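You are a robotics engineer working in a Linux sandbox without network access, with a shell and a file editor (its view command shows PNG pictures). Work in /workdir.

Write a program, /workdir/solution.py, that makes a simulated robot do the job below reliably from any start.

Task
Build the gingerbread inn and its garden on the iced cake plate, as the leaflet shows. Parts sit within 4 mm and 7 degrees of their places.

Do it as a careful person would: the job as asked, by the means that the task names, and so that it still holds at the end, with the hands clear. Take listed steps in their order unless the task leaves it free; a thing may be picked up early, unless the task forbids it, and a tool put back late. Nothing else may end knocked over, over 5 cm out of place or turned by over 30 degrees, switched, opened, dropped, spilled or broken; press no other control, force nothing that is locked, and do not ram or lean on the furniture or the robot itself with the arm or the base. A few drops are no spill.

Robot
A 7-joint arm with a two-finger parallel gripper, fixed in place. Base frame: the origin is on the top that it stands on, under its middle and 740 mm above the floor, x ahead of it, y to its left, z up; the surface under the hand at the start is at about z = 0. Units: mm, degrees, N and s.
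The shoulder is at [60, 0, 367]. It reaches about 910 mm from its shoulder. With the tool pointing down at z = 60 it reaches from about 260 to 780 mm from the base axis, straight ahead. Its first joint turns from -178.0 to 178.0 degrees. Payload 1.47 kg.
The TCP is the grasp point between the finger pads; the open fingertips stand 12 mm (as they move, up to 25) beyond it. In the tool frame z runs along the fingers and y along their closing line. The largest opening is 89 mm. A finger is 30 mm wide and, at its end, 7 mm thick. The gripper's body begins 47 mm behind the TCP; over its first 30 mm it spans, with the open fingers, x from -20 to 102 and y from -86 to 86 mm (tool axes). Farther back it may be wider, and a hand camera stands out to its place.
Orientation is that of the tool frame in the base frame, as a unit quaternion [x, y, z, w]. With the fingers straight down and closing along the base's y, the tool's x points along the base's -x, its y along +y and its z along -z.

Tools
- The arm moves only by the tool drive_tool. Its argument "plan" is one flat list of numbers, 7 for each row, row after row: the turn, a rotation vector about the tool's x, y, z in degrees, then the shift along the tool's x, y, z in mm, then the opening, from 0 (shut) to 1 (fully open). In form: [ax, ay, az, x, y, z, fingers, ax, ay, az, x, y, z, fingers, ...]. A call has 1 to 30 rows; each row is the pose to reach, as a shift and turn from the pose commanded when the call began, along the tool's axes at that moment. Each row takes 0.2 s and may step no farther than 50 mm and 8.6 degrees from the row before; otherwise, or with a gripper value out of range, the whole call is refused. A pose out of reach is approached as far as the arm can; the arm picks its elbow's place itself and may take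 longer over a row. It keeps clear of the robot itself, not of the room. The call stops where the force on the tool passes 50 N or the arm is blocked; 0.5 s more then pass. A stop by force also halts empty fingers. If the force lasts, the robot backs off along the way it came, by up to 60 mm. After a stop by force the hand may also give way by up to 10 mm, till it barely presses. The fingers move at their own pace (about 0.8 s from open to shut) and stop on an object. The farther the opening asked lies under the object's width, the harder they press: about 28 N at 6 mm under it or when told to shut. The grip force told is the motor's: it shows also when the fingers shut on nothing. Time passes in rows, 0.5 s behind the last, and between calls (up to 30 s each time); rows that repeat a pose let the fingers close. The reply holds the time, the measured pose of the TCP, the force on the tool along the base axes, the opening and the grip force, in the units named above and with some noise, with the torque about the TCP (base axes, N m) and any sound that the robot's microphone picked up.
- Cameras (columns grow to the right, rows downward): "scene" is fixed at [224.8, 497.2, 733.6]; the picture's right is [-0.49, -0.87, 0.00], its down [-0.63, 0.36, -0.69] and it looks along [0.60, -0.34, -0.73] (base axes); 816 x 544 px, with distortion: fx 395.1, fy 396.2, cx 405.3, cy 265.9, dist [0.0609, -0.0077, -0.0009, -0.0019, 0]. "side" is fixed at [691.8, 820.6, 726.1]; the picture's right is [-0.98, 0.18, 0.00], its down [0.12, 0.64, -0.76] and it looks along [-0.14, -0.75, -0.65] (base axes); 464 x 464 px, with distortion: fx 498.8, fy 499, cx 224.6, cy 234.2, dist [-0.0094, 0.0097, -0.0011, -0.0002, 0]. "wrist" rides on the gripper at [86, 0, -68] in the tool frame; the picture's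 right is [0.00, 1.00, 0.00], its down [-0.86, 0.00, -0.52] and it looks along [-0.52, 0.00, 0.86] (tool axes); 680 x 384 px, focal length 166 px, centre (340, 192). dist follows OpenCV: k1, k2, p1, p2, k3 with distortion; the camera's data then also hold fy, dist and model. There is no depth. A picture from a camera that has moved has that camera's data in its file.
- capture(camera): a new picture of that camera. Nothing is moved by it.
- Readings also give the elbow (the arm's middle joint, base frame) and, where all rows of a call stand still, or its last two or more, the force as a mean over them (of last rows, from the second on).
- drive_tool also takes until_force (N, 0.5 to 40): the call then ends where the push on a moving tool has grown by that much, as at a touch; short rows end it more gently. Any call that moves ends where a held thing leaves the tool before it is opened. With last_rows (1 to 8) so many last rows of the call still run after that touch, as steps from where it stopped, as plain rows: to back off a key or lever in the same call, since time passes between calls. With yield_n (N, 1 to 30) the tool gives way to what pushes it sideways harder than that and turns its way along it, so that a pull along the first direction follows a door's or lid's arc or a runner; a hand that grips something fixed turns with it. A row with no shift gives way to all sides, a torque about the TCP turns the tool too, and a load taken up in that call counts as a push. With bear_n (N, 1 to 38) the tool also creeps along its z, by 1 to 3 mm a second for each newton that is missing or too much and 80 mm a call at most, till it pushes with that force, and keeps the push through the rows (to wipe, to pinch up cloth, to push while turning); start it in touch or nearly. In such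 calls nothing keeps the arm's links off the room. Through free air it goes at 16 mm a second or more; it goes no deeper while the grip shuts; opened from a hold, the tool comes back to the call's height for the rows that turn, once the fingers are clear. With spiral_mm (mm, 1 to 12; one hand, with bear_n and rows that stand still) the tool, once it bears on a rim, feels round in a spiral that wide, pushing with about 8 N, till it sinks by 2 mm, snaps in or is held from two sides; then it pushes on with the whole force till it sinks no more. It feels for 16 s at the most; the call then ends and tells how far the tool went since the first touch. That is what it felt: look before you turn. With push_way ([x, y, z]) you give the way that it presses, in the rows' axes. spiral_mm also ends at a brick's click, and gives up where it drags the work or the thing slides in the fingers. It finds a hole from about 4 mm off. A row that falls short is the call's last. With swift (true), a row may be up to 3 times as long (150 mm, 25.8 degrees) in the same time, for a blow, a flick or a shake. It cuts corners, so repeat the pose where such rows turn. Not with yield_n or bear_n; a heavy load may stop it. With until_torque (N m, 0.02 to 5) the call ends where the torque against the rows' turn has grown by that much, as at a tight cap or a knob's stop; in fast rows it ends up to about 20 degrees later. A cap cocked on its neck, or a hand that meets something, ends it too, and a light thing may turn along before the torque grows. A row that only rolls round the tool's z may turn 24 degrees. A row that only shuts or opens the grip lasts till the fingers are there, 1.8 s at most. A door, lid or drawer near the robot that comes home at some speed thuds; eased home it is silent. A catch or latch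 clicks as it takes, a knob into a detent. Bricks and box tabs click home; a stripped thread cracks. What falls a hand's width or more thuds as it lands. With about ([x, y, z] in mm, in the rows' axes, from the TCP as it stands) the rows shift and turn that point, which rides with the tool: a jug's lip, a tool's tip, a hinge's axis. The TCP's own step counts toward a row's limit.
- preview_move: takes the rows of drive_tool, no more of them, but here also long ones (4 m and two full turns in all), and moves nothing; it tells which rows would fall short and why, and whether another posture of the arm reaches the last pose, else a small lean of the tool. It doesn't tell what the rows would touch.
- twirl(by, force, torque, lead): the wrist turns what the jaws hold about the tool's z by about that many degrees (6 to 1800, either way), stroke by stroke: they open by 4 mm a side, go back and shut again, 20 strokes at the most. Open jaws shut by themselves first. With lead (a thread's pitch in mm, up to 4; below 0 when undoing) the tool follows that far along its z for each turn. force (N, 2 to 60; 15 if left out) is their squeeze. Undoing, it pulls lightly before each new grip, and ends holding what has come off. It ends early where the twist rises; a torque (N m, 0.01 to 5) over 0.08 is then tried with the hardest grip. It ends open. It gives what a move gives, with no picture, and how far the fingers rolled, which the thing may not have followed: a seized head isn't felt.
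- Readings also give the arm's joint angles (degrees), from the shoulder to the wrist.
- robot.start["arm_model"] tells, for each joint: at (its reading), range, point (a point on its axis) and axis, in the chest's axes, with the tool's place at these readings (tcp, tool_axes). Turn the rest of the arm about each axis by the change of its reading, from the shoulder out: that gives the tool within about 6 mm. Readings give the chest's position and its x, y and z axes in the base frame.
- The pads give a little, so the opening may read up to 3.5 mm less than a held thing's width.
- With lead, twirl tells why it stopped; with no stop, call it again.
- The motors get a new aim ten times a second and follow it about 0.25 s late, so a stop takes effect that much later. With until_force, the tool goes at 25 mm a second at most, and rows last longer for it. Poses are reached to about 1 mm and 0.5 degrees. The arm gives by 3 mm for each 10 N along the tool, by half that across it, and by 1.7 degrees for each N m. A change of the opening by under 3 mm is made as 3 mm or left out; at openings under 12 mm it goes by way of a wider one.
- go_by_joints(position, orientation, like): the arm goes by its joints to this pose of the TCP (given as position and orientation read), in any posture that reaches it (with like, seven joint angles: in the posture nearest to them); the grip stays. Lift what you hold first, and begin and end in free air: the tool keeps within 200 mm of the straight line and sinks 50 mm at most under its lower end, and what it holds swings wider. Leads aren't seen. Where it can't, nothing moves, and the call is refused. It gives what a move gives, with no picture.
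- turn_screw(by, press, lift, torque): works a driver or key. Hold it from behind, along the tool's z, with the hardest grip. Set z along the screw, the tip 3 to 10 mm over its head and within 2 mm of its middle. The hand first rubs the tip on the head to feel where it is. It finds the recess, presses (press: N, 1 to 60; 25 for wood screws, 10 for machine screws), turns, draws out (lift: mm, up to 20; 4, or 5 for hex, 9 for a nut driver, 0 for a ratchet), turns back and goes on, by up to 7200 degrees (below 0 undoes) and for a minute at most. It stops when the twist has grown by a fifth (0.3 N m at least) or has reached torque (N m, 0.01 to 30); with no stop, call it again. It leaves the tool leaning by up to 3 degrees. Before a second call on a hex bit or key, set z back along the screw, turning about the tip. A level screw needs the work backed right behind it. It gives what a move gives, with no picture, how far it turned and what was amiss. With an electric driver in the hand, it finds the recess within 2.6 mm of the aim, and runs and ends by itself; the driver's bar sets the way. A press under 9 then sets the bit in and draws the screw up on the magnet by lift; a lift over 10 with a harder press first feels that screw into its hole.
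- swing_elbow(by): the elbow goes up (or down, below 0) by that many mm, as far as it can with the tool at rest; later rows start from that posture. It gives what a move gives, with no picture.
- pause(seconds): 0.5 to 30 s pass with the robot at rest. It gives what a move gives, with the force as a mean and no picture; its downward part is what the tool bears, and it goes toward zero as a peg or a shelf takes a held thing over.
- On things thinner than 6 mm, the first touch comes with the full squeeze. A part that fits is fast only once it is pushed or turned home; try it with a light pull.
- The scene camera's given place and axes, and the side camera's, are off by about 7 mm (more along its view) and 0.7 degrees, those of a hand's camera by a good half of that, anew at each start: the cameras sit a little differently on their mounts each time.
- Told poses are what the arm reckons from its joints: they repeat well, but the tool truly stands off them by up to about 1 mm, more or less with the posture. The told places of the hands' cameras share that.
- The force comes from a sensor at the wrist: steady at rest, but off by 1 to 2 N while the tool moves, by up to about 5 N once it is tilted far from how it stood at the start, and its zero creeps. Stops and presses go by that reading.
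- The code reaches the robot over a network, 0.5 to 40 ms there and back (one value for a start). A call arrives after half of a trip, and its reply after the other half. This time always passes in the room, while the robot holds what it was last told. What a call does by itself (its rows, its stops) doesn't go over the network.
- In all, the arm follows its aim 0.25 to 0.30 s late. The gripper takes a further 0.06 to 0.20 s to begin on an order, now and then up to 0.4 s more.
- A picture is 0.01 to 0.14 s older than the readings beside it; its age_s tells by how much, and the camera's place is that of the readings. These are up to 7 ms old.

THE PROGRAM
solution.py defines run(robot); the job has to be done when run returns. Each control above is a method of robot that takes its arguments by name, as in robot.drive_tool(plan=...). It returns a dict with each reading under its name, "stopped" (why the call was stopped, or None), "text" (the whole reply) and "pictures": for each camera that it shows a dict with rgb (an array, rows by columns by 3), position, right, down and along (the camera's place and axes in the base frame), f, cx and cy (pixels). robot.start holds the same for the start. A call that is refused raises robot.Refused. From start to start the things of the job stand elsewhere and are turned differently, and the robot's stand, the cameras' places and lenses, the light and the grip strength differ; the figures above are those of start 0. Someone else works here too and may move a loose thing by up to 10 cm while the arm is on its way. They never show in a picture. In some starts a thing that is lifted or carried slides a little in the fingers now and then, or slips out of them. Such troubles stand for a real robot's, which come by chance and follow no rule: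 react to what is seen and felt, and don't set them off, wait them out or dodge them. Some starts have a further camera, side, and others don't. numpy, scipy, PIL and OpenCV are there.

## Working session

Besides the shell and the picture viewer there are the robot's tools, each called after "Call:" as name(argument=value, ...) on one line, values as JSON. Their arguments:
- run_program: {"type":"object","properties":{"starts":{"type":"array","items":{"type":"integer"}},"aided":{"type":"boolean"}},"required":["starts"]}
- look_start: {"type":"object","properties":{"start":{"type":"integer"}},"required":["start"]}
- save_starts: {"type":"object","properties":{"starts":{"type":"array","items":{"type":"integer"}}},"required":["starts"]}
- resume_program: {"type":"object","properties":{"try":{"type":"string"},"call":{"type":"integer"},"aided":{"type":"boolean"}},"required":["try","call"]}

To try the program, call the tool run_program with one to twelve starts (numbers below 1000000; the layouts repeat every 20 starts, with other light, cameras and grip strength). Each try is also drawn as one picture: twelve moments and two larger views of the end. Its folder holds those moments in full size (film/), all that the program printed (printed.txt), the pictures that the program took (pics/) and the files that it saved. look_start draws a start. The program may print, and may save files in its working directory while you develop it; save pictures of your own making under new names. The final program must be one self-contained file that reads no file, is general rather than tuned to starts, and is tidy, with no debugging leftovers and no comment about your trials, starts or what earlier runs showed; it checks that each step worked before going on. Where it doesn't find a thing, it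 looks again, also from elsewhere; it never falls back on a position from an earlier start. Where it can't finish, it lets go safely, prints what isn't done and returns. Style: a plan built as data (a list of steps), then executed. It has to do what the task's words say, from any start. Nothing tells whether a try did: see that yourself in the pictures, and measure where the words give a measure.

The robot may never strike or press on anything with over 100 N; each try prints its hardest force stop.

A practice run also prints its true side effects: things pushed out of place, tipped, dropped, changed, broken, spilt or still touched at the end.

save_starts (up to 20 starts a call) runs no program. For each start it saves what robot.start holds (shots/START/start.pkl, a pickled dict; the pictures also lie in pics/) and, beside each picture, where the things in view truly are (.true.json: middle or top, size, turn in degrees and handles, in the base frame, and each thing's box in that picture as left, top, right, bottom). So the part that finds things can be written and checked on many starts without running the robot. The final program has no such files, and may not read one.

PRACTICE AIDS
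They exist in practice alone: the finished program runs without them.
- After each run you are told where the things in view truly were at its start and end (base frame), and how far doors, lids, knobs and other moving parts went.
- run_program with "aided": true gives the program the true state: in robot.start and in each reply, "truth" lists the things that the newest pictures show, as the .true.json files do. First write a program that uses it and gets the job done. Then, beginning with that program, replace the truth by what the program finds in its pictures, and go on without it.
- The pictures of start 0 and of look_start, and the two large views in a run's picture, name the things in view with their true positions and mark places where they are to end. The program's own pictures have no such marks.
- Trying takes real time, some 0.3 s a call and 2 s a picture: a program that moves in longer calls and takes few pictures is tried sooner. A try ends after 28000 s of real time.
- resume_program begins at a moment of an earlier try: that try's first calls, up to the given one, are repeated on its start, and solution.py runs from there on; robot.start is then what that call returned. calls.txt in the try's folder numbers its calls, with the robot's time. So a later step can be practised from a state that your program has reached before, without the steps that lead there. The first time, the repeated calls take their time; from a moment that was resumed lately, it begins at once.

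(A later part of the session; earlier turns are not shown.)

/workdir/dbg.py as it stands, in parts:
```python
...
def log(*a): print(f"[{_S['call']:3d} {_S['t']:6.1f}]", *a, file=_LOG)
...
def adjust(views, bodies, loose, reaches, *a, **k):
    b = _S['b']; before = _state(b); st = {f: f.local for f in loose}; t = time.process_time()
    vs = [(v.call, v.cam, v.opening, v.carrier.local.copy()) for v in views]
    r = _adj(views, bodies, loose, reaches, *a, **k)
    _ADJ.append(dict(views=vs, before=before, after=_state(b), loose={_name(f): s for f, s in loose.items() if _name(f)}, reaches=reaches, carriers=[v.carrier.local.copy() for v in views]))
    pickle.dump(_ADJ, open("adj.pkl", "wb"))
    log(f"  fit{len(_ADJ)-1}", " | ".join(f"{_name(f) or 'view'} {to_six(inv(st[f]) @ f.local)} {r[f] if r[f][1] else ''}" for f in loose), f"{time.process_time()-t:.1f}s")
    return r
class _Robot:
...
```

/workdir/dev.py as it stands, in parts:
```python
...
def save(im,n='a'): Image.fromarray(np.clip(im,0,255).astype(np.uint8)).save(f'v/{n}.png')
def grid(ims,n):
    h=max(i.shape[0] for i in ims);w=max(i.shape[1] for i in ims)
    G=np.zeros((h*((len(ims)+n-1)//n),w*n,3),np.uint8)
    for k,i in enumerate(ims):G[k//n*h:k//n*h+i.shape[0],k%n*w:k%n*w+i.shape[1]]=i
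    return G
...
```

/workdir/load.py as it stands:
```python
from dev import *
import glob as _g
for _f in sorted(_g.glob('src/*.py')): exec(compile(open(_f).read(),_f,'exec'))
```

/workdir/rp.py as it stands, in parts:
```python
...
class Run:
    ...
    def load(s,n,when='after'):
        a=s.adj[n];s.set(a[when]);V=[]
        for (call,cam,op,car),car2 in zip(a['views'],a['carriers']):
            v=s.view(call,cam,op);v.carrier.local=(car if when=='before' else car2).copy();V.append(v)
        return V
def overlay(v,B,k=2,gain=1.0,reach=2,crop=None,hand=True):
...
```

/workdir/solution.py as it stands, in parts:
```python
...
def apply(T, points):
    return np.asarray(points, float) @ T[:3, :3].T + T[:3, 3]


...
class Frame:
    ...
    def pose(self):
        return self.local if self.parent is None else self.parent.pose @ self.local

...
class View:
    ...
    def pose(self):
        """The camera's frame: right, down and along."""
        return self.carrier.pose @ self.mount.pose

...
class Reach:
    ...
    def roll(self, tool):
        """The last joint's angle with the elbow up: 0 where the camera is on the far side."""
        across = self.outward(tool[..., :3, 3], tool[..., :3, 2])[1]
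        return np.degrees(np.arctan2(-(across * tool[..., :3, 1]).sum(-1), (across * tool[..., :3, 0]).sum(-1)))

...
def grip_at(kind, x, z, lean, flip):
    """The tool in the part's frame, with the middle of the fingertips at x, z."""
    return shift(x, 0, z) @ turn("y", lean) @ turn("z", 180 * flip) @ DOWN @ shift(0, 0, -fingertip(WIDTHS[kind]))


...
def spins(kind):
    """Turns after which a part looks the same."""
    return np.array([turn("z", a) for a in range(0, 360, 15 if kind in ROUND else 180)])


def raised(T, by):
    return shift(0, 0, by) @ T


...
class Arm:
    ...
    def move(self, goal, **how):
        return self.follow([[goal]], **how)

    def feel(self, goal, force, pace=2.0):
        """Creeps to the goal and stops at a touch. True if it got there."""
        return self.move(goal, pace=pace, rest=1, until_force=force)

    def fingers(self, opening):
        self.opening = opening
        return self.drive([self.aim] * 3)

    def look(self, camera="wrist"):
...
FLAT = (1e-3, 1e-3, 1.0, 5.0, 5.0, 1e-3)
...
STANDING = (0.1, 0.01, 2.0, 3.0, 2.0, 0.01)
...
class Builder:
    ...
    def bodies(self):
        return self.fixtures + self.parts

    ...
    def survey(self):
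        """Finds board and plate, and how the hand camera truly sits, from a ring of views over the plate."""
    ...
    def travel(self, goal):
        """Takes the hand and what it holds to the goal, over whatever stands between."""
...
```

```bash
cd /workdir && cut -c1-170 runs/007_start3/log.txt | sed -n '10,230p' | grep -v "^\[.*drive n[0-9]*  at.* g 0\.[0-9] J7 [-0-9.]*  $"
```

```text
[ 12   27.8]   fit2 board [ 0.   0.  -0.3  3.5  2.9 -0. ] (602, 1091) 0.8s
[ 12   27.8] pick wall#0 c0 tool[ 0.  -0.   0.  -0.   0.  65.6]
[ 14   35.3]       truth-model: wall#1 [ 1.3 -3.5 -0. ] tilt 0/0 yaw 1 ; gable#5 [-1.2 -3.6  0.5] tilt 0/0 yaw 1 ; roof#3 [-0.4 -3.6 -0. ] tilt 0/0 yaw 1 ; wall#0 [ 1.2 -
[ 14   35.3]   fit3 board [ 0.  -0.   0.3  1.  -2.1 -0. ] (203, 235) | wall#0 [ 0.   0.  -0.2 -0.3  0.1 -0. ] (109, 110) 0.2s
[ 16   39.0]     drive n8 {'until_force': 5} at [-278.8 -167.4   79.8] F [ 0.2  0.  -0.2] w 21.9 g 0.1 J7 68.0  
[ 17   40.6]     drive n3  at [-278.8 -167.4   79.8] F [ 0.1  0.  -0.2] w 7.6 g 28.1 J7 68.0  
[ 18   40.6]       truth-model: wall#0 [-0.5 -0.6  0.1] tilt 1/0 yaw 1 ; pointed fir#9 [-1.8  2.4  0. ] tilt 0/0 yaw 1
[ 18   40.6]   fit4 wall#0 [-0.2  0.1 -0.1  0.8  0.1 -0.5] (69, 72) 0.1s
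[ 19   42.5]     drive n6  at [-278.9 -167.6  109.8] F [-0.   0.2 -0.7] w 7.6 g 27.9 J7 69.9  
[ 20   42.5]       truth-model: wall#0 [ 0.1 -0.3 -0. ] tilt 1/0 yaw 1 ; pointed fir#9 [-1.8  2.4  0. ] tilt 0/0 yaw 1
[ 20   42.5]   fit5 wall#0 [-0.1  0.5 -0.1 -0.2  0.1  0. ] (60, 71) 0.2s
[ 20   42.5] put wall#0 wall@[55.  35.5] c0 tool[ 0.  -0.   0.  -0.   0.  65.6]
[ 21   47.8]     drive n22  at [ 54.4  35.  126.1] F [ 0.2 -0.1 -0.6] w 7.6 g 27.5 J7 41.4  
[ 22   47.8]       truth-model: wall#0 [-0.5 -0.2 -0.5] tilt 1/0 yaw 0 ; pointed fir#9 [-1.8  2.4  0. ] tilt 0/0 yaw 1
[ 22   47.8]   fit6 plate [ 0.  -0.1  0.  -0.7  0.2  0. ] (267, 268) 0.2s
[ 22   47.8]   fit7 wall#0 [-0.2  0.5 -0.1  0.2  0.1 -2.4] (70, 81) 0.1s
[ 23   49.7]     drive n5  at [ 55.2  35.9 109.1] F [-0.   0.2 -0.6] w 7.6 g 28.2 J7 40.7  
[ 24   49.7]       truth-model: wall#0 [-0.7 -0.4  0.6] tilt 0/0 yaw -0 ; pointed fir#9 [-1.8  2.4  0. ] tilt 0/0 yaw 1
[ 24   49.7]   fit8 plate [ 0.   0.  -0.   0.   0.2 -0.1] (287, 288) 0.2s
[ 24   49.7]   fit9 wall#0 [-0.2  0.6 -0.1  0.1  0.2 -2.3] (68, 81) 0.1s
[ 25   51.2]     drive n3  at [ 55.3  34.7 108.4] F [-0.   0.2 -0.6] w 7.6 g 27.8 J7 40.6  
[ 26   53.4]     drive n8 {'until_force': 5} at [55.3 35.7 95.8] F [-0.3 -0.1  0.8] w 7.6 g 27.6 J7 40.0  
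[ 29   57.1]       truth-model: pointed fir#9 [-1.8  2.4  0. ] tilt 0/0 yaw 1
[ 29   57.1]   fit10 plate [-0.   0.   0.   0.1 -0.1 -0.1] (251, 252) | wall#0 [-0.   0.3 -0.2 -0.3 -0.2  0.4] (74, 81) 0.1s
[ 29   57.1] pick wall#1 c1 tool[ 0.  -0.   0.  -0.   0.  65.6]
[ 31   62.5]       truth-model: pointed fir#9 [-1.8  2.4  0. ] tilt 0/0 yaw 1
[ 31   62.5]   fit11 board [ 0.  -0.  -0.2  0.2  1.2 -0. ] (167, 183) | wall#1 [ 0.   0.   0.  -0.1 -2.2 -0. ] (111, 113) 0.1s
[ 33   66.2]     drive n8 {'until_force': 5} at [-277.9 -116.4   80.4] F [-0.1 -0.3 -0.1] w 21.6 g 0.0 J7 66.9  
[ 34   67.8]     drive n3  at [-277.9 -116.3   80.4] F [-0.1 -0.1  0.2] w 7.6 g 27.4 J7 67.7  
[ 35   67.8]       truth-model: wall#1 [0.3 0.5 0.1] tilt 0/0 yaw -0 ; gable#5 [-2.3 -2.4  0.5] tilt 0/0 yaw 1 ; pointed fir#9 [-2.3  2.4  0. ] tilt 0/0 yaw 1
[ 35   67.8]   fit12 wall#1 [-0.1 -0.  -0.2  0.3  0.2 -0.5] (73, 77) 0.1s
[ 36   69.7]     drive n6  at [-278.2 -115.8  110.8] F [-0.1 -0.3 -0.6] w 7.6 g 28.0 J7 70.7  
[ 37   69.7]       truth-model: wall#1 [ 0.4 -0.3 -0.3] tilt 0/0 yaw -0 ; gable#5 [-2.3 -2.4  0.5] tilt 0/0 yaw 1 ; pointed fir#9 [-2.3  2.4  0. ] tilt 0/0 yaw 1
[ 37   69.7]   fit13 wall#1 [-0.1  0.  -0.   0.3  0.1 -0.3] (64, 72) 0.1s
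[ 37   69.7] put wall#1 wall@[-55.   35.5] c1 tool[ 0.  -0.   0.  -0.   0.  65.6]
[ 38   75.1]     drive n23  at [-56.   35.9 124. ] F [-0.1 -0.1 -0.6] w 7.6 g 27.9 J7 29.0  
[ 39   75.1]       truth-model: wall#1 [-0.7 -0.4  0.1] tilt 0/0 yaw -0 ; gable#5 [-2.3 -2.4  0.5] tilt 0/0 yaw 1 ; pointed fir#9 [-2.3  2.4  0. ] tilt 0/0 yaw 1
[ 39   75.1]   fit14 plate [-0.   0.  -0.   0.2 -0.6  0.1] (299, 308) 0.1s
[ 39   75.1]   fit15 wall#1 [-0.1 -0.3 -0.1  0.5  0.1 -0.6] (67, 70) 0.1s
[ 40   77.0]     drive n5  at [-54.7  36.2 108.5] F [ 0.  -0.2 -0.5] w 7.6 g 27.8 J7 27.5  
[ 41   77.0]       truth-model: wall#1 [-0.5  0.   0.4] tilt 0/0 yaw -0 ; gable#5 [-2.3 -2.4  0.5] tilt 0/0 yaw 1 ; pointed fir#9 [-2.3  2.4  0. ] tilt 0/0 yaw 1
[ 41   77.0]   fit16 plate [-0.   0.  -0.   0.1 -0.1 -0. ] (318, 324) 0.2s
[ 41   77.0]   fit17 wall#1 [-0.1 -0.3 -0.1  0.5  0.1 -0.6] (66, 70) 0.2s
[ 42   78.6]     drive n3  at [-54.8  36.1 108.6] F [ 0.1 -0.2 -0.5] w 7.6 g 27.7 J7 27.5  
[ 43   81.0]     drive n8 {'until_force': 5} at [-54.7  35.7  96.4] F [-0.1 -0.1  0.2] w 7.6 g 27.7 J7 24.0 stopped in row 8: the force on the tool changed by as much as 
[ 46   84.7]       truth-model: gable#5 [-2.3 -2.4  0.5] tilt 0/0 yaw 1 ; pointed fir#9 [-2.3  2.4  0. ] tilt 0/0 yaw 1
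[ 46   84.7]   fit18 plate [-0.  -0.   0.  -0.1 -0.  -0.2] (266, 272) | wall#1 [-0.3  0.1 -0.3 -0.2 -0.9 -0.6] (77, 82) 0.2s
[ 46   84.7] pick gable#4 c0 tool[  0.   -0.    0.   -0.    0.  124.1]
[ 48   90.1]       truth-model: gable#5 [-2.3 -2.4  0.5] tilt 0/0 yaw 1 ; pointed fir#9 [-2.3  2.4  0. ] tilt 0/0 yaw 1
[ 48   90.1]   fit19 board [ 0.  -0.   0.1 -1.  -1.1 -0. ] (134, 187) | gable#4 [ 0.  -0.  -0.1 -0.2 -0.6 -0. ] (99, 100) 0.2s
[ 50   94.0]     drive n9 {'until_force': 5} at [-278.8   40.6  138.2] F [-0.2 -0.4 -0.1] w 21.6 g 0.2 J7 97.3  
[ 51   95.6]     drive n3  at [-278.8   40.7  138. ] F [-0.2 -0.4 -0.3] w 7.6 g 28.0 J7 97.3  
[ 52   95.6]       truth-model: gable#4 [-0.1  0.2  0.6] tilt 0/0 yaw -0
[ 52   95.6]   fit20 gable#4 [-0.2 -0.1 -0.2  0.2  0.1 -0.6] (107, 112) 0.2s
[ 53   97.6]     drive n6  at [-279.5   40.7  168.3] F [-0.2 -0.2 -0.9] w 7.6 g 27.7 J7 100.3  
[ 54   97.6]       truth-model: gable#4 [-0.5  0.1  0.3] tilt 0/0 yaw -0
[ 54   97.6]   fit21 gable#4 [-0.1 -0.1 -0.2  0.2  0.1 -0.6] (107, 111) 0.1s
[ 54   97.6] put gable#4 gable@[ 0.  80.5] c0 tool[  0.   -0.    0.   -0.    0.  124.1]
[ 55  104.4]     drive n30  at [ -6.3  79.1 248.6] F [-0.4 -0.2 -0.8] w 7.6 g 27.5 J7 -30.8  
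[ 56  106.0]     drive n5  at [ -0.6  80.3 236.2] F [-0.3 -0.  -0.7] w 7.6 g 27.6 J7 -34.6  
[ 57  106.0]       truth-model: gable#4 [-0.5  0.3  0.4] tilt 0/0 yaw 0
[ 57  106.0]   fit22 plate [-0.  -0.1  0.  -0.2  0.4  0.4] (256, 281) 0.2s
[ 57  106.0]   fit23 gable#4 [-0.  -0.1 -0.3  0.1  0.1 -0. ] (76, 82) 0.1s
[ 58  107.9]     drive n5  at [ -1.5  80.8 220.4] F [-0.4 -0.2 -0.9] w 7.6 g 27.7 J7 -36.2  
[ 59  107.9]       truth-model: gable#4 [-0.7  0.2  0.2] tilt 0/0 yaw 1
[ 59  107.9]   fit24 plate [-0.  -0.  -0.   0.  -0.1 -0.4] (276, 300) 0.1s
[ 59  107.9]   fit25 gable#4 [-0.1 -0.2 -0.2  0.1  0.1  0. ] (75, 80) 0.2s
[ 60  109.4]     drive n3  at [ -0.8  80.1 219. ] F [-0.5 -0.1 -0.7] w 7.6 g 27.9 J7 -36.4  
[ 61  111.8]     drive n9 {'until_force': 5} at [ -0.8  80.4 189.9] F [-0.4 -0.2 -1. ] w 7.6 g 27.9 J7 -40.2  
[ 62  116.3]     drive n20 {'until_force': 5} at [ -0.4  79.9 154. ] F [-0.2 -0.2  0.8] w 7.6 g 28.1 J7 -47.6  
[ 65  119.9]   fit26 plate [ 0.  -0.1 -0.  -0.3  0.2  0.4] (212, 234) | gable#4 [-0.1 -0.3 -0.3 -0.2  0.9 -0.1] (77, 78) 0.2s
[ 65  119.9] pick gable#5 c0 tool[  0.   -0.    0.   -0.    0.  124.1]
[ 68  128.6]   fit27 board [ 0.   0.   0.1 -0.3  0.9  0. ] (173, 219) | gable#5 [ 0.   0.  -0.2 -0.4 -0.6  0. ] (100, 101) 0.1s
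[ 70  132.4]     drive n9 {'until_force': 5} at [-279.1   92.3  138.9] F [-0.5 -0.1 -0.2] w 21.9 g 0.0 J7 93.8  
[ 71  134.0]     drive n3  at [-279.    92.4  138.7] F [-0.2 -0.2  0. ] w 7.6 g 28.1 J7 94.7  
[ 72  134.0]       truth-model: gable#5 [-0.4 -0.1  0.4] tilt 0/0 yaw -0
[ 72  134.0]   fit28 gable#5 [-0.1 -0.2 -0.2  0.2  0.1 -0.3] (105, 106) 0.2s
[ 73  136.0]     drive n6  at [-278.7   92.3  168.6] F [-0.1 -0.4 -0.9] w 7.6 g 27.7 J7 94.9  
[ 74  136.0]       truth-model: gable#5 [-0.9  0.1  0.2] tilt 0/0 yaw -0
[ 74  136.0]   fit29 gable#5 [-0.1  0.  -0.2 -0.   0.1 -0.5] (103, 105) 0.2s
[ 74  136.0] put gable#5 gable@[ 0.  -9.5] c0 tool[  0.   -0.    0.   -0.    0.  124.1]
[ 75  143.2]     drive n30  at [ -6.2  -9.3 249. ] F [-0.  -0.1 -0.7] w 7.6 g 27.8 J7 -50.4  
[ 76  144.7]     drive n5  at [ -0.4  -9.3 235.7] F [-0.3 -0.3 -0.7] w 7.6 g 28.1 J7 -53.4  
[ 77  144.7]       truth-model: gable#5 [-0.8  0.9 -0.2] tilt 0/0 yaw 0
[ 77  144.7]   fit30 plate [ 0.1  0.  -0.   0.7 -0.  -0.1] (190, 217) 0.1s
[ 77  144.7]   fit31 gable#5 [-0.1 -0.2 -0.3  0.4  0.1 -0. ] (68, 79) 0.1s
[ 78  146.6]     drive n5  at [  0.2  -9.2 220.5] F [-0.2 -0.  -0.9] w 7.6 g 28.5 J7 -53.6  
[ 79  146.6]       truth-model: gable#5 [-0.5  1.1  0.4] tilt 0/0 yaw 0
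[ 79  146.6]   fit32 plate [ 0.   0.   0.   0.1  0.2 -0.3] (197, 223) 0.2s
[ 79  146.6]   fit33 gable#5 [-0.  -0.2 -0.3  0.4  0.1 -0. ] (68, 78) 0.2s
[ 80  148.2]     drive n3  at [ -1.   -9.7 219.3] F [-0.3 -0.  -0.8] w 7.6 g 28.0 J7 -53.8  
[ 81  150.5]     drive n9 {'until_force': 5} at [ -0.3  -9.8 189.7] F [-0.6 -0.  -0.9] w 7.6 g 28.4 J7 -54.8  
[ 82  155.0]     drive n19 {'until_force': 5} at [  0.1  -9.8 154.6] F [0.1 0.1 0.3] w 7.6 g 27.6 J7 -56.0  
[ 85  158.7]   fit34 plate [ 0.   0.  -0.   0.1 -0.2  0.3] (152, 175) | gable#5 [-0.  -0.1  0.3  0.3  0.2 -0. ] (67, 78) 0.2s
[ 85  158.7] pick roof#2 c0 tool[  0.   -0.  180.    0.   -0.  101.6]
[ 87  164.1]   fit35 board [ 0.  -0.  -0.1  1.7 -1.  -0. ] (76, 135) | roof#2 [ 0.   0.   0.2 -1.7 -0.3  0. ] (78, 80) 0.1s
[ 89  167.8]     drive n8 {'until_force': 5} at [-279.7  -63.9  116.4] F [-0.4 -0.  -0.1] w 21.9 g 0.1 J7 -100.7  
[ 90  169.4]     drive n3  at [-279.6  -63.8  116.5] F [-0.2 -0.1 -0.2] w 7.6 g 27.6 J7 -100.7  
[ 91  169.4]       truth-model: split fir#6 [-1.8  2.5  0. ] tilt 0/0 yaw 1 ; pointed fir#8 [-2.5  2.5  0. ] tilt 0/0 yaw 1 ; fence#11 [-2.1  2.7  0. ] tilt 0/0 yaw 1 ; r
[ 91  169.4]   fit36 roof#2 [ 0.1  0.6  0.  -1.5 -0.  -1.5] (52, 53) 0.1s
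[ 92  171.2]     drive n6  at [-279.8  -63.6  146.1] F [-0.3 -0.  -0.8] w 7.6 g 27.7 J7 -97.1  
[ 93  171.2]       truth-model: split fir#6 [-1.8  2.5  0. ] tilt 0/0 yaw 1 ; pointed fir#8 [-2.5  2.5  0. ] tilt 0/0 yaw 1 ; fence#11 [-2.1  2.7  0. ] tilt 0/0 yaw 1 ; r
[ 93  171.2]   fit37 roof#2 [ 0.  -0.1  0.  -0.2 -0.  -1.6] (55, 56) 0.1s
[ 93  171.2] put roof#2 roof@[77.8 35.5] c0 tool[  0.   -0.  180.    0.   -0.  101.6]
[ 94  177.3]     drive n26  at [  2.4  34.7 196.1] F [-0.5 -0.3 -0.9] w 7.6 g 27.3 J7 -47.5  
[ 95  177.3]       truth-model: split fir#6 [-1.8  2.5  0. ] tilt 0/0 yaw 1 ; pointed fir#8 [-2.5  2.5  0. ] tilt 0/0 yaw 1 ; fence#11 [-2.1  2.7  0. ] tilt 0/0 yaw 1 ; r
[ 95  177.3]   fit38 plate [ 0.   0.1  0.1 -0.6  0.6 -0.3] (220, 249) 0.2s
[ 95  177.3]   fit39 roof#2 [ 0.1 -0.  -0.1 -0.4 -0.1 -0.9] (32, 40) 0.2s
[ 96  179.3]     drive n5  at [  2.3  35.9 180.7] F [-0.4 -0.3 -0.8] w 7.6 g 27.7 J7 -51.4  
[ 97  179.3]       truth-model: split fir#6 [-1.8  2.5  0. ] tilt 0/0 yaw 1 ; pointed fir#8 [-2.5  2.5  0. ] tilt 0/0 yaw 1 ; fence#11 [-2.1  2.7  0. ] tilt 0/0 yaw 1 ; r
[ 97  179.3]   fit40 plate [ 0.   0.1 -0.  -0.1 -0.2 -0. ] (192, 233) 0.2s
[ 97  179.3]   fit41 roof#2 [ 0.1 -0.  -0.  -0.4 -0.1 -1.1] (35, 46) 0.2s
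[ 98  181.2]     drive n4  at [  0.2  35.8 178.9] F [-0.5 -0.2 -0.8] w 7.6 g 27.4 J7 -51.8  
[ 99  183.3]     drive n8 {'until_force': 4} at [  0.6  35.5 165. ] F [-0.3 -0.3 -0.8] w 7.6 g 27.3 J7 -55.1  
[100  184.7]     drive n4 {'until_force': 4} at [  2.3  35.5 163.3] F [-0.8 -0.1  1.1] w 7.6 g 27.9 J7 -55.5  
[103  188.2]       truth-model: split fir#6 [-1.8  2.5  0. ] tilt 0/0 yaw 1 ; pointed fir#8 [-2.5  2.5  0. ] tilt 0/0 yaw 1 ; fence#11 [-2.1  2.7  0. ] tilt 0/0 yaw 1 ; s
[103  188.2]   fit42 plate [ 0.  -0.1  0.   0.3 -0.1 -0.4] (261, 299) | roof#2 [-0.8 -0.5 -0.1  0.2 -0.5  0.1] (29, 40) 0.2s
[103  188.2] pick roof#3 c1 tool[  0.   -0.  180.    0.   -0.  101.6]
[105  193.6]       truth-model: split fir#6 [-1.8  2.5  0. ] tilt 0/0 yaw 1 ; pointed fir#8 [-2.5  2.5  0. ] tilt 0/0 yaw 1 ; fence#11 [-2.1  2.7  0. ] tilt 0/0 yaw 1 ; s
[105  193.6]   fit43 board [ 0.  -0.  -0.  -0.7 -0.4 -0. ] (93, 148) | roof#3 [ 0.   0.   0.1 -1.1 -0.3 -0. ] (78, 78) 0.1s
[107  197.3]     drive n8 {'until_force': 5} at [-279.4  -11.7  116.7] F [-0.3 -0.2 -0.3] w 21.6 g 0.0 J7 -98.1  
[108  198.9]     drive n3  at [-279.4  -11.5  116.7] F [-0.1 -0.2  0. ] w 7.6 g 28.0 J7 -98.1  
[109  198.9]       truth-model: roof#3 [-0.1 -0.1 -0.2] tilt 0/0 yaw -0 ; split fir#6 [-1.1  3.  -0. ] tilt 0/0 yaw 1 ; pointed fir#8 [-1.9  3.  -0. ] tilt 0/0 yaw 1 ; fe
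[109  198.9]   fit44 roof#3 [ 0.1 -0.1  0.1 -0.4  0.  -1.4] (53, 54) 0.1s
[110  200.8]     drive n6  at [-280.   -12.8  146.3] F [-0.2  0.1 -1. ] w 7.6 g 27.8 J7 -91.9  
[111  200.8]       truth-model: roof#3 [ 0.4 -0.5  0.4] tilt 0/0 yaw -0 ; split fir#6 [-1.1  3.  -0. ] tilt 0/0 yaw 1 ; pointed fir#8 [-1.9  3.  -0. ] tilt 0/0 yaw 1 ; fe
[111  200.8]   fit45 roof#3 [ 0.  -0.1  0.  -0.4 -0.  -1.5] (55, 55) 0.1s
[111  200.8] put roof#3 roof@[-77.8  35.5] c1 tool[  0.   -0.  180.    0.   -0.  101.6]
[112  206.0]     drive n22  at [-11.9  36.5 204.4] F [-0.4 -0.1 -0.8] w 7.6 g 28.1 J7 63.6  
[113  206.0]       truth-model: roof#3 [0.4 0.4 0.4] tilt 40/40 yaw 1 ; split fir#6 [-1.1  3.  -0. ] tilt 0/0 yaw 1 ; pointed fir#8 [-1.9  3.  -0. ] tilt 0/0 yaw 1 ; fenc
[113  206.0]   fit46 plate [-0.1 -0.  -0.   0.3 -0.5  0.9] (245, 264) 0.1s
[113  206.0]   fit47 roof#3 [ 0.2 -0.1 -0.1 -0.4 -0.1 -1.6] (47, 55) 0.1s
[114  207.8]     drive n5  at [-12.1  35.4 189.6] F [-0.1 -0.  -0.6] w 7.6 g 28.4 J7 64.3  
[115  207.8]       truth-model: roof#3 [0.6 0.  0.4] tilt 40/40 yaw -0 ; split fir#6 [-1.1  3.  -0. ] tilt 0/0 yaw 1 ; pointed fir#8 [-1.9  3.  -0. ] tilt 0/0 yaw 1 ; fen
[115  207.8]   fit48 plate [-0.   0.  -0.  -0.1  0.1 -0. ] (230, 250) 0.2s
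[115  207.8]   fit49 roof#3 [ 0.1  0.  -0.1 -0.5 -0.1 -1.4] (43, 51) 0.1s
[116  209.5]     drive n4  at [-11.   34.5 188.3] F [-0.2 -0.1 -0.8] w 7.6 g 27.7 J7 64.3  
[117  211.9]     drive n9 {'until_force': 4} at [-10.5  35.  174.1] F [-0.2 -0.4 -0.9] w 7.6 g 28.0 J7 65.0  
[118  213.2]     drive n4 {'until_force': 4} at [-11.1  35.  173. ] F [1.5 0.1 2.2] w 7.6 g 27.7 J7 65.1  
[121  216.8]       truth-model: split fir#6 [-1.1  3.  -0. ] tilt 0/0 yaw 1 ; pointed fir#8 [-1.9  3.  -0. ] tilt 0/0 yaw 1 ; fence#11 [-1.4  3.1 -0. ] tilt 0/0 yaw 1 ; s
[121  216.8]   fit50 plate [-0.1  0.   0.   0.2 -0.1 -0.3] (309, 324) | roof#3 [-0.2  0.2 -0.3 -0.4 -0.2 -0.7] (22, 26) 0.2s
[121  216.8] pick ridge#15 c10 tool[ 0.  18.   0.   7.6  0.  19.3]
[123  222.8]       truth-model: split fir#6 [-1.1  3.  -0. ] tilt 0/0 yaw 1 ; pointed fir#8 [-1.9  3.  -0. ] tilt 0/0 yaw 1 ; fence#11 [-1.4  3.1 -0. ] tilt 0/0 yaw 1 ; s
[123  222.8]   fit51 board [ 0.   0.   0.  -1.6  3.1 -0. ] (168, 211) | ridge#15 [-0.  -0.  -0.   1.7  1.2 -0. ] (94, 94) 0.1s
[125  226.1]     drive n6 {'until_force': 5} at [ 279.1 -152.6   49. ] F [-0.3 -0.  -0.1] w 23.5 g 0.1 J7 -43.1  
[126  227.6]     drive n3  at [ 279.1 -152.6   49. ] F [-0.3  0.2  0. ] w 8.1 g 27.9 J7 -43.1  
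[127  227.6]   fit52 ridge#15 [-0.  -0.3  0.2  0.2 -0.3 -1.1] (27, 49) 0.2s
[128  229.6]     drive n6  at [ 279.  -152.4   79.1] F [ 0.  -0.2 -0.3] w 8.1 g 27.3 J7 -42.6  
[129  229.6]   fit53 ridge#15 [-0.  -0.2  0.2  0.2 -0.3 -1.1] (28, 49) 0.1s
[129  229.6] put ridge#15 ridge@[ 0.  35.5] c10 tool[ 0.  18.   0.   7.6  0.  19.3]
[130  235.5]     drive n24  at [ -0.9  41.8 214.3] F [-0.1 -0.  -0.2] w 8.1 g 27.9 J7 65.5  
[131  235.5]   fit54 plate [ 0.1 -0.1 -0.1  0.   0.5 -0.6] (188, 199) 0.2s
[131  235.5]   fit55 ridge#15 [-0.  -0.2  0.1  0.3 -0.2 -0.6] (22, 45) 0.1s
[132  237.5]     drive n5  at [  0.7  43.  198.4] F [-0.2  0.2  0. ] w 8.1 g 28.0 J7 69.6  
[133  237.5]   fit56 plate [ 0.  -0.   0.  -0.1 -0.1  0.3] (196, 214) 0.2s
[133  237.5]   fit57 ridge#15 [-0.  -0.2  0.1  0.3 -0.2 -0.6] (21, 45) 0.2s
[134  239.1]     drive n3  at [ -0.2  41.9 197.9] F [-0.2 -0.  -0.4] w 8.1 g 27.4 J7 69.4  
[135  240.9]     drive n6 {'until_force': 5} at [  0.2  42.5 188.6] F [ 0.1  0.3 -0.1] w 8.1 g 28.1 J7 72.4  
[138  244.6]   fit58 plate [ 0.  -0.   0.  -0.  -0.  -0.2] (172, 172) | ridge#15 [-0.  -0.6 -0.5  0.4 -0.  -0.7] (73, 77) 0.2s
[138  244.6] pick split fir#6 c0 tool[ 0.  -0.   0.  -0.   0.  79.1]
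[140  250.1]   fit59 board [ 0.   0.  -0.  -0.1 -0.1 -0. ] (88, 166) | split fir#6 [ 0.  -0.   1.  -0.5 -0.2  0. ] (66, 69) 0.2s
[142  253.9]     drive n8 {'until_force': 5} at [224.8  43.1  93.9] F [-0.  -0.  -0.1] w 21.9 g 0.0 J7 -15.3  
[143  255.7]     drive n3  at [224.7  43.   93.6] F [-0.3  0.2  0.1] w 18.4 g 27.8 J7 -15.5  heard: crash
[143  255.7] !! TROUBLE in pick the fingers didn't close on the part
[143  255.7] Traceback (most recent call last):
  File "solution.py", line 1184, in run
    try: _run(_Robot(robot))
         ~~~~^^^^^^^^^^^^^^^
  File "solution.py", line 1112, in run
    builder.pick(part, grip)
    ~~~~~~~~~~~~^^^^^^^^^^^^
  File "solution.py", line 1173, in g
    try: return f(self, *a, **k)
                ~^^^^^^^^^^^^^^^
  File "solution.py", line 1049, in pick
    self.expect(-4 < arm.width - part.width < 1.5, "the fingers didn't close on the part")
    ~~~~~~~~~~~^^^^^^^^^^^^^^^^^^^^^^^^^^^^^^^^^^^^^^^^^^^^^^^^^^^^^^^^^^^^^^^^^^^^^^^^^^^
  File "solution.py", line 1012, in expect
    raise Trouble(otherwise + (f" ({self.arm.stopped})" if self.arm.stopped else ""))
<run_path>.Trouble: the fingers didn't close on the part

[143  255.7] END plate [   0.1   -0.    -0.8  325.2 -347.6   -0.6]
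```

View /workdir/runs/007_start3/film.png

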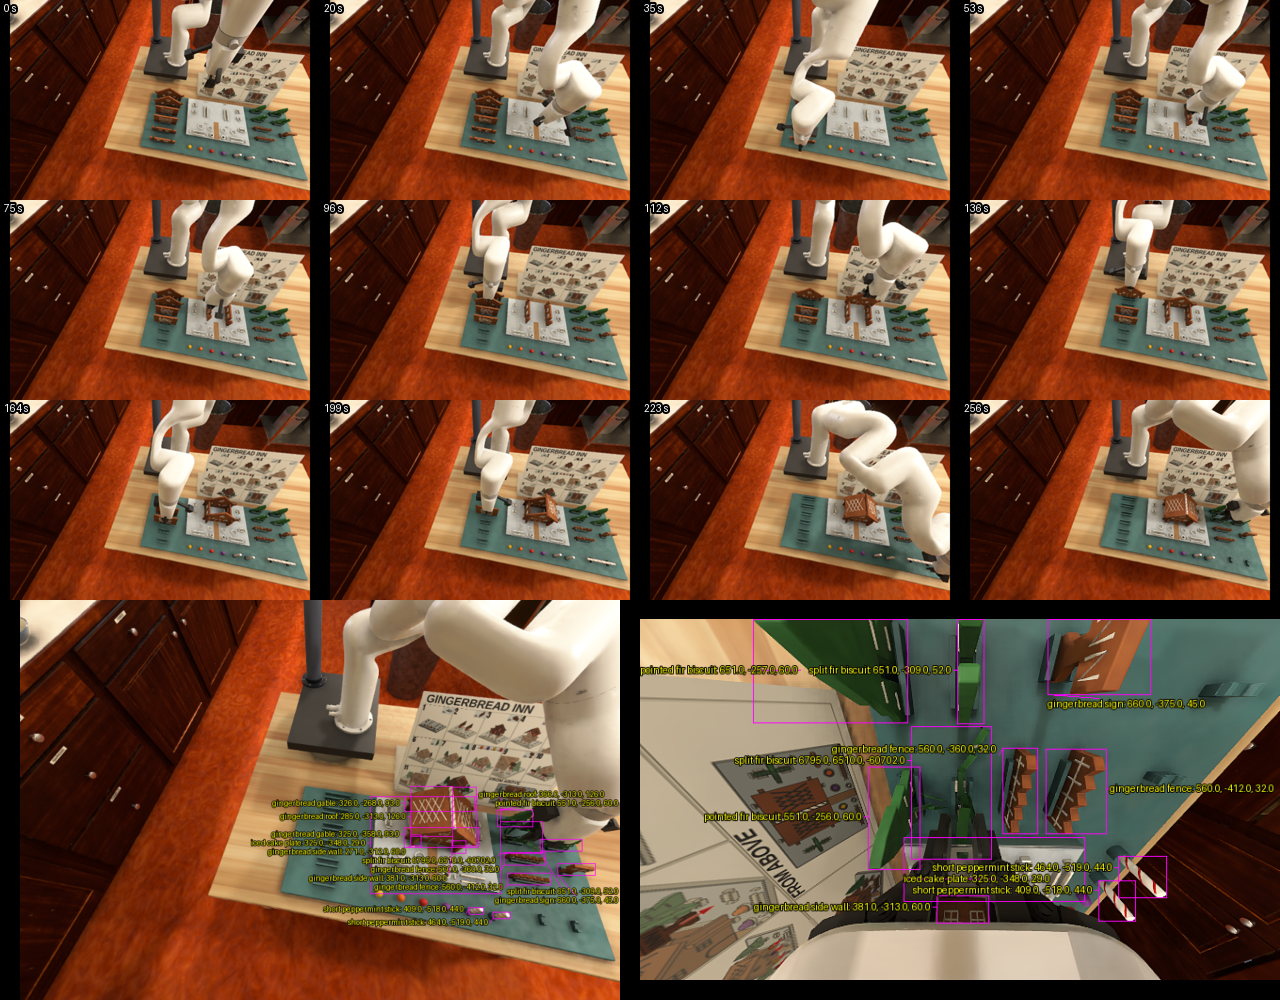

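```bash
cd /workdir && cat > x3.py <<'E'

def run(robot):
    robot=_Robot(robot)
    b=Builder(robot);arm=b.arm
    b.survey()
    def over(part,x,z,lean=0):
        tool=grip_at(part.kind,x,z,lean,0)
        spin=min(spins(part.kind),key=lambda S:abs(b.reach.roll(part.pose@S@tool)))
        top = apply(part.pose, part.shape.points)[:, 2].max()
        arm.opening=50
        up=top-14-z
        b.travel(raised(part.pose@spin@tool,up+25))
        adjust([arm.look()], b.bodies(), {b.board: FLAT, part: STANDING}, (6, 3, 2))
        goal=part.pose@spin@tool;arm.opening=part.width+14
        arm.move(raised(goal,up+6));arm.feel(goal,5,pace=4)
    def seq(part,ws):
        for w in ws:
            log('ASK',part.name,w);arm.fingers(w)
            if w<part.width and arm.width>part.width+3: break
        arm.fingers(part.width+14);arm.move(raised(arm.aim,60))
    P=b.parts
    ramp=[14,8,14,7.5,14,7,14,6,14,5,14,4,14,2,14,0,22,0]
    over(P[6],0,55);seq(P[6],ramp)
    over(P[8],0,78);seq(P[8],ramp)
    over(P[10],0,14);seq(P[10],[22,7,22,5,22,0])
    over(P[12],0,46);seq(P[12],[22,7,22,5,22,0])
    over(P[14],0,41);seq(P[14],[22,8,22,6,22,0])
    over(P[19],0,7);seq(P[19],[24,18,24,17.5,24,17,24,16])
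    over(P[18],0,7);seq(P[18],[24,14,24,10,24,0])
E
cat src/*.py dbg.py x3.py > solution.py
```

```text
(no output)
```

Call:
run_program(starts=[3])

```text
start 3: the program ran to its end; ended at 202 s after 123 calls; force stops 0; side effects: ginger trunk0 broken; ginger crown0 broken; picture: runs/008_start3/film.png
truly, at the start (base frame, mm): iced cake plate middle [325.0, -348.0, 29.0], turned 0.0 degrees; gingerbread side wall middle [45.0, -460.0, 44.0], turned 0.0 degrees; gingerbread gable middle [46.0, -252.0, 77.0], turned 0.0 degrees; gingerbread roof middle [45.0, -356.0, 62.0], turned 0.0 degrees; split fir biscuit middle [551.0, -308.0, 52.0], turned 0.0 degrees; pointed fir biscuit middle [551.0, -256.0, 60.0], turned 0.0 degrees; gingerbread fence middle [560.0, -360.0, 32.0], turned 0.0 degrees; gingerbread side wall middle [44.0, -512.0, 44.0], turned 0.0 degrees; gingerbread gable middle [46.0, -304.0, 77.0], turned 0.0 degrees; gingerbread roof middle [45.0, -408.0, 62.0], turned 0.0 degrees; split fir biscuit middle [651.0, -309.0, 52.0], turned 0.0 degrees; pointed fir biscuit middle [651.0, -257.0, 60.0], turned 0.0 degrees; gingerbread fence middle [560.0, -412.0, 32.0], turned 0.0 degrees; gingerbread sign middle [660.0, -375.0, 45.0], turned 0.0 degrees; short peppermint stick middle [409.0, -518.0, 44.0], turned 0.0 degrees; short peppermint stick middle [464.0, -519.0, 44.0], turned 0.0 degrees
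truly, at the end (base frame, mm): iced cake plate middle [325.0, -348.0, 29.0], turned 0.0 degrees; gingerbread side wall middle [45.0, -460.0, 44.0], turned 0.0 degrees; gingerbread gable middle [46.0, -252.0, 77.0], turned 0.0 degrees; gingerbread roof middle [45.0, -356.0, 62.0], turned 0.0 degrees; split fir biscuit middle [6796.0, 6510.0, -60702.0], turned 0.0 degrees; pointed fir biscuit middle [7795.0, 6504.0, -60694.0], turned 0.0 degrees; gingerbread fence middle [560.0, -360.0, 32.0], turned 0.0 degrees; gingerbread side wall middle [44.0, -512.0, 44.0], turned 0.0 degrees; gingerbread gable middle [46.0, -304.0, 77.0], turned 0.0 degrees; gingerbread roof middle [45.0, -408.0, 62.0], turned 0.0 degrees; split fir biscuit middle [651.0, -309.0, 52.0], turned 0.0 degrees; pointed fir biscuit middle [654.0, -257.0, 60.0], turned 0.0 degrees; gingerbread fence middle [560.0, -413.0, 32.0], turned 0.0 degrees; gingerbread sign middle [660.0, -375.0, 45.0], turned -1.0 degrees; short peppermint stick middle [409.0, -518.0, 44.0], turned 0.0 degrees; short peppermint stick middle [465.0, -518.0, 44.0], turned -1.0 degrees
```

```bash
cd /workdir && grep -A1 ASK runs/008_start3/log.txt | grep -v "^--" | paste - - | sed 's/\[[ 0-9.]*\]//g; s/drive n3//' | awk '{$1=$1};1' | grep -vE "(fir|fence|sign|stick) (14|22) |gumdrop 24 " | cut -c1-150
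```

```text
ASK split fir 8 at F [ 0.1 0.1 -0.2] w 8.1 g 0.3 J7 -27.7
ASK split fir 7.5 at F [ 0.2 -0.1 -0.4] w 8.1 g 0.0 J7 -27.7
ASK split fir 7 at F [ 0. -0. -0.2] w 8.1 g 4.7 J7 -27.7
ASK split fir 6 at F [ 0. -0.2 -0.1] w 8.1 g 5.9 J7 -27.7
ASK split fir 5 at F [ 0. -0. -0.2] w 10.8 g 17.1 J7 -27.7 heard: crash
ASK split fir 4 at F [ 0.2 -0.2 -0.3] w 3.2 g 0.1 J7 -27.7
ASK split fir 2 at F [-0.1 -0.2 -0.5] w 2.4 g 0.0 J7 -27.7
ASK split fir 0 at F [-0.1 -0.5 -0.1] w 0.0 g 20.8 J7 -27.7
ASK split fir 0 at F [ 0. -0.3 -0.2] w 0.0 g 22.4 J7 -27.7
ASK pointed fir 8 at F [-0.2 -0.2 -0.4] w 8.1 g 0.2 J7 -22.5
ASK pointed fir 7.5 at F [-0.1 -0.4 -0.3] w 8.1 g 0.0 J7 -22.5
ASK pointed fir 7 at F [-0.3 -0.2 -0.2] w 8.1 g 4.2 J7 -22.5
ASK pointed fir 6 at F [-0.3 -0.1 -0.1] w 8.1 g 5.6 J7 -22.5
ASK pointed fir 5 at F [-0.1 -0.2 0. ] w 8.1 g 6.8 J7 -22.5
ASK pointed fir 4 at F [-0.1 -0.1 -0.4] w 8.1 g 11.6 J7 -22.5
ASK pointed fir 2 at F [-0.5 -0.3 0. ] w 8.1 g 22.3 J7 -22.5 heard: crash
ASK pointed fir 0 at F [-0.5 -0.2 -0.1] w 0.0 g 22.7 J7 -22.5
ASK pointed fir 0 at F [-0.4 -0.4 -0.1] w 0.0 g 22.2 J7 -22.5
ASK fence 7 at [235.1 -61.8 52.7] F [-0.4 -0.4 0.2] w 7.6 g 19.1 J7 -35.3
ASK fence 5 at [235.1 -61.8 52.7] F [-0.3 -0.3 0. ] w 8.1 g 8.9 J7 -35.3
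ASK fence 0 at [235.1 -61.8 52.6] F [-0.3 -0.2 0.1] w 7.6 g 27.8 J7 -35.3
ASK sign 7 at [335.2 -22.2 84.6] F [-0.1 -0. 0.1] w 7.6 g 19.0 J7 -28.8
ASK sign 5 at [335.2 -22.2 84.6] F [-0.4 0.1 0.1] w 8.1 g 4.9 J7 -28.8
ASK sign 0 at [335.2 -22.2 84.6] F [-0.2 -0.1 -0.1] w 7.6 g 28.2 J7 -28.8
ASK stick 8 at [ 140.9 -168.5 79.4] F [-0.2 -0.2 -0.2] w 8.4 g 2.8 J7 -7.1
ASK stick 6 at [ 140.9 -168.5 79.4] F [-0.4 -0.2 -0.1] w 8.4 g 4.5 J7 -7.1
ASK stick 0 at [ 140.9 -168.5 79.2] F [-0.1 -0.3 0. ] w 6.8 g 28.5 J7 -7.1
ASK purple gumdrop 18 at [ 30.6 -169.5 45.7] F [-0.3 -0.1 0.2] w 18.1 g 0.2 J7 -3.9
ASK purple gumdrop 17.5 at [ 30.6 -169.5 45.6] F [-0.1 -0. -0. ] w 18.1 g 0.1 J7 -3.9
ASK purple gumdrop 17 at [ 30.6 -169.4 45.5] F [-0.3 -0.2 0.1] w 17.3 g 0.7 J7 -3.9
ASK purple gumdrop 16 at [ 30.7 -169.4 45.5] F [-0.3 -0.1 -0. ] w 17.3 g 1.8 J7 -3.9
ASK red gumdrop 14 at [ -24.2 -169.7 45.8] F [-0.3 -0.1 -0.1] w 16.7 g 5.9 J7 -9.3
ASK red gumdrop 10 at [ -24.2 -169.7 45.7] F [-0.2 0.1 -0.1] w 16.5 g 15.1 J7 -9.3
ASK red gumdrop 0 at [ -24.2 -169.7 45.6] F [-0.2 0.1 -0.2] w 14.9 g 27.7 J7 -9.3
```

```bash
cd /workdir && grep -A1 ASK runs/008_start3/log.txt | grep -v "^--" | paste - - | sed 's/drive n3//; s/F \[[^]]*\]//; s/J7 [-0-9.]*//' | awk '{$1=$1};1' | cut -c1-130 | sed -n '1,62p'
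```

```text
[ 17 41.2] ASK split fir 14 [ 18 42.6] at [223.8 42.8 93.6] w 14.0 g 0.0
[ 18 42.6] ASK split fir 8 [ 19 44.0] at [223.7 42.8 93.6] w 8.1 g 0.3
[ 19 44.0] ASK split fir 14 [ 20 45.3] at [223.7 42.8 93.6] w 14.0 g 0.2
[ 20 45.3] ASK split fir 7.5 [ 21 46.7] at [223.8 42.8 93.6] w 8.1 g 0.0
[ 21 46.7] ASK split fir 14 [ 22 48.0] at [223.7 42.8 93.5] w 14.0 g 0.1
[ 22 48.0] ASK split fir 7 [ 23 49.6] at [223.8 42.8 93.5] w 8.1 g 4.7
[ 23 49.6] ASK split fir 14 [ 24 51.0] at [223.7 42.8 93.5] w 14.0 g 0.1
[ 24 51.0] ASK split fir 6 [ 25 52.3] at [223.7 42.8 93.5] w 8.1 g 5.9
[ 25 52.3] ASK split fir 14 [ 26 53.7] at [223.7 42.8 93.4] w 14.0 g 0.1
[ 26 53.7] ASK split fir 5 [ 27 55.8] at [223.6 42.8 94. ] w 10.8 g 17.1 heard: crash
[ 27 55.8] ASK split fir 14 [ 28 57.1] at [223.6 42.8 94. ] w 13.5 g 0.0
[ 28 57.1] ASK split fir 4 [ 29 58.5] at [223.6 42.8 93.9] w 3.2 g 0.1
[ 29 58.5] ASK split fir 14 [ 30 59.8] at [223.6 42.8 93.9] w 14.0 g 0.0
[ 30 59.8] ASK split fir 2 [ 31 61.4] at [223.6 42.8 93.8] w 2.4 g 0.0
[ 31 61.4] ASK split fir 14 [ 32 63.1] at [223.6 42.8 93.8] w 14.0 g 0.1
[ 32 63.1] ASK split fir 0 [ 33 64.5] at [223.6 42.8 93.8] w 0.0 g 20.8
[ 33 64.5] ASK split fir 22 [ 34 66.1] at [223.6 42.8 93.7] w 21.9 g 0.2
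[ 34 66.1] ASK split fir 0 [ 35 67.4] at [223.6 42.8 93.7] w 0.0 g 22.4
[ 41 77.1] ASK pointed fir 14 [ 42 78.4] at [224.4 95.4 116.5] w 14.0 g 0.0
[ 42 78.4] ASK pointed fir 8 [ 43 79.8] at [224.3 95.3 116.5] w 8.1 g 0.2
[ 43 79.8] ASK pointed fir 14 [ 44 81.1] at [224.4 95.3 116.5] w 14.0 g 0.1
[ 44 81.1] ASK pointed fir 7.5 [ 45 82.5] at [224.4 95.4 116.5] w 8.1 g 0.0
[ 45 82.5] ASK pointed fir 14 [ 46 83.8] at [224.3 95.3 116.5] w 14.0 g 0.1
[ 46 83.8] ASK pointed fir 7 [ 47 85.2] at [224.4 95.3 116.5] w 8.1 g 4.2
[ 47 85.2] ASK pointed fir 14 [ 48 86.8] at [224.3 95.3 116.4] w 13.5 g 0.0
[ 48 86.8] ASK pointed fir 6 [ 49 88.1] at [224.3 95.3 116.4] w 8.1 g 5.6
[ 49 88.1] ASK pointed fir 14 [ 50 89.5] at [224.3 95.3 116.4] w 13.5 g 0.1
[ 50 89.5] ASK pointed fir 5 [ 51 91.0] at [224.3 95.3 116.4] w 8.1 g 6.8
[ 51 91.0] ASK pointed fir 14 [ 52 92.4] at [224.3 95.3 116.4] w 13.5 g 0.0
[ 52 92.4] ASK pointed fir 4 [ 53 94.0] at [224.3 95.3 116.4] w 8.1 g 11.6
[ 53 94.0] ASK pointed fir 14 [ 54 95.3] at [224.3 95.2 116.3] w 14.3 g 0.0
[ 54 95.3] ASK pointed fir 2 [ 55 96.9] at [224.3 95.2 116.2] w 8.1 g 22.3 heard: crash
[ 55 96.9] ASK pointed fir 14 [ 56 98.2] at [224.3 95.2 116.2] w 14.0 g 0.1
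[ 56 98.2] ASK pointed fir 0 [ 57 99.8] at [224.3 95.2 116.2] w 0.0 g 22.7
[ 57 99.8] ASK pointed fir 22 [ 58 101.4] at [224.3 95.2 116.1] w 21.9 g 0.0
[ 58 101.4] ASK pointed fir 0 [ 59 102.9] at [224.3 95.1 116.1] w 0.0 g 22.2
[ 65 113.4] ASK fence 22 [ 66 114.5] at [235.5 -61.1 52.8] w 21.9 g 0.1
[ 66 114.5] ASK fence 7 [ 67 116.3] at [235.1 -61.8 52.7] w 7.6 g 19.1
[ 67 116.3] ASK fence 22 [ 68 117.8] at [235.1 -61.8 52.7] w 21.9 g 0.1
[ 68 117.8] ASK fence 5 [ 69 119.4] at [235.1 -61.8 52.7] w 8.1 g 8.9
[ 69 119.4] ASK fence 22 [ 70 121.0] at [235.1 -61.8 52.7] w 21.6 g 0.1
[ 70 121.0] ASK fence 0 [ 71 122.5] at [235.1 -61.8 52.6] w 7.6 g 27.8
[ 77 132.2] ASK sign 22 [ 78 133.3] at [335.2 -22.2 84.7] w 21.9 g 0.1
[ 78 133.3] ASK sign 7 [ 79 134.9] at [335.2 -22.2 84.6] w 7.6 g 19.0
[ 79 134.9] ASK sign 22 [ 80 136.2] at [335.2 -22.2 84.6] w 21.9 g 0.1
[ 80 136.2] ASK sign 5 [ 81 137.8] at [335.2 -22.2 84.6] w 8.1 g 4.9
[ 81 137.8] ASK sign 22 [ 82 139.3] at [335.2 -22.2 84.6] w 21.6 g 0.0
[ 82 139.3] ASK sign 0 [ 83 140.9] at [335.2 -22.2 84.6] w 7.6 g 28.2
[ 89 151.6] ASK stick 22 [ 90 152.7] at [ 140.9 -168.5 79.5] w 22.7 g 0.1
[ 90 152.7] ASK stick 8 [ 91 154.3] at [ 140.9 -168.5 79.4] w 8.4 g 2.8
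[ 91 154.3] ASK stick 22 [ 92 155.8] at [ 140.9 -168.5 79.4] w 22.4 g 0.1
[ 92 155.8] ASK stick 6 [ 93 157.4] at [ 140.9 -168.5 79.4] w 8.4 g 4.5
[ 93 157.4] ASK stick 22 [ 94 159.0] at [ 140.9 -168.5 79.3] w 21.9 g 0.0
[ 94 159.0] ASK stick 0 [ 95 160.5] at [ 140.9 -168.5 79.2] w 6.8 g 28.5
[101 170.2] ASK purple gumdrop 24 [102 171.5] at [ 30.6 -169.5 45.8] w 24.0 g 0.1
[102 171.5] ASK purple gumdrop 18 [103 172.9] at [ 30.6 -169.5 45.7] w 18.1 g 0.2
[103 172.9] ASK purple gumdrop 24 [104 174.3] at [ 30.6 -169.5 45.7] w 24.0 g 0.0
[104 174.3] ASK purple gumdrop 17.5 [105 175.6] at [ 30.6 -169.5 45.6] w 18.1 g 0.1
[105 175.6] ASK purple gumdrop 24 [106 177.0] at [ 30.6 -169.5 45.6] w 24.0 g 0.0
[106 177.0] ASK purple gumdrop 17 [107 178.3] at [ 30.6 -169.4 45.5] w 17.3 g 0.7
[107 178.3] ASK purple gumdrop 24 [108 179.9] at [ 30.6 -169.4 45.5] w 24.0 g 0.1
[108 179.9] ASK purple gumdrop 16 [109 181.2] at [ 30.7 -169.4 45.5] w 17.3 g 1.8
```

```bash
cd /workdir && python3 - <<'E'
from rp import *
R=Run('008');ims=[]
for n in (3,4,5,6):
    for v in R.load(n): ims.append(overlay(v,R.b.bodies(),k=3,crop=(200,40,480,270)))
save(grid(ims,2))
E
```

```text
(no output)
```

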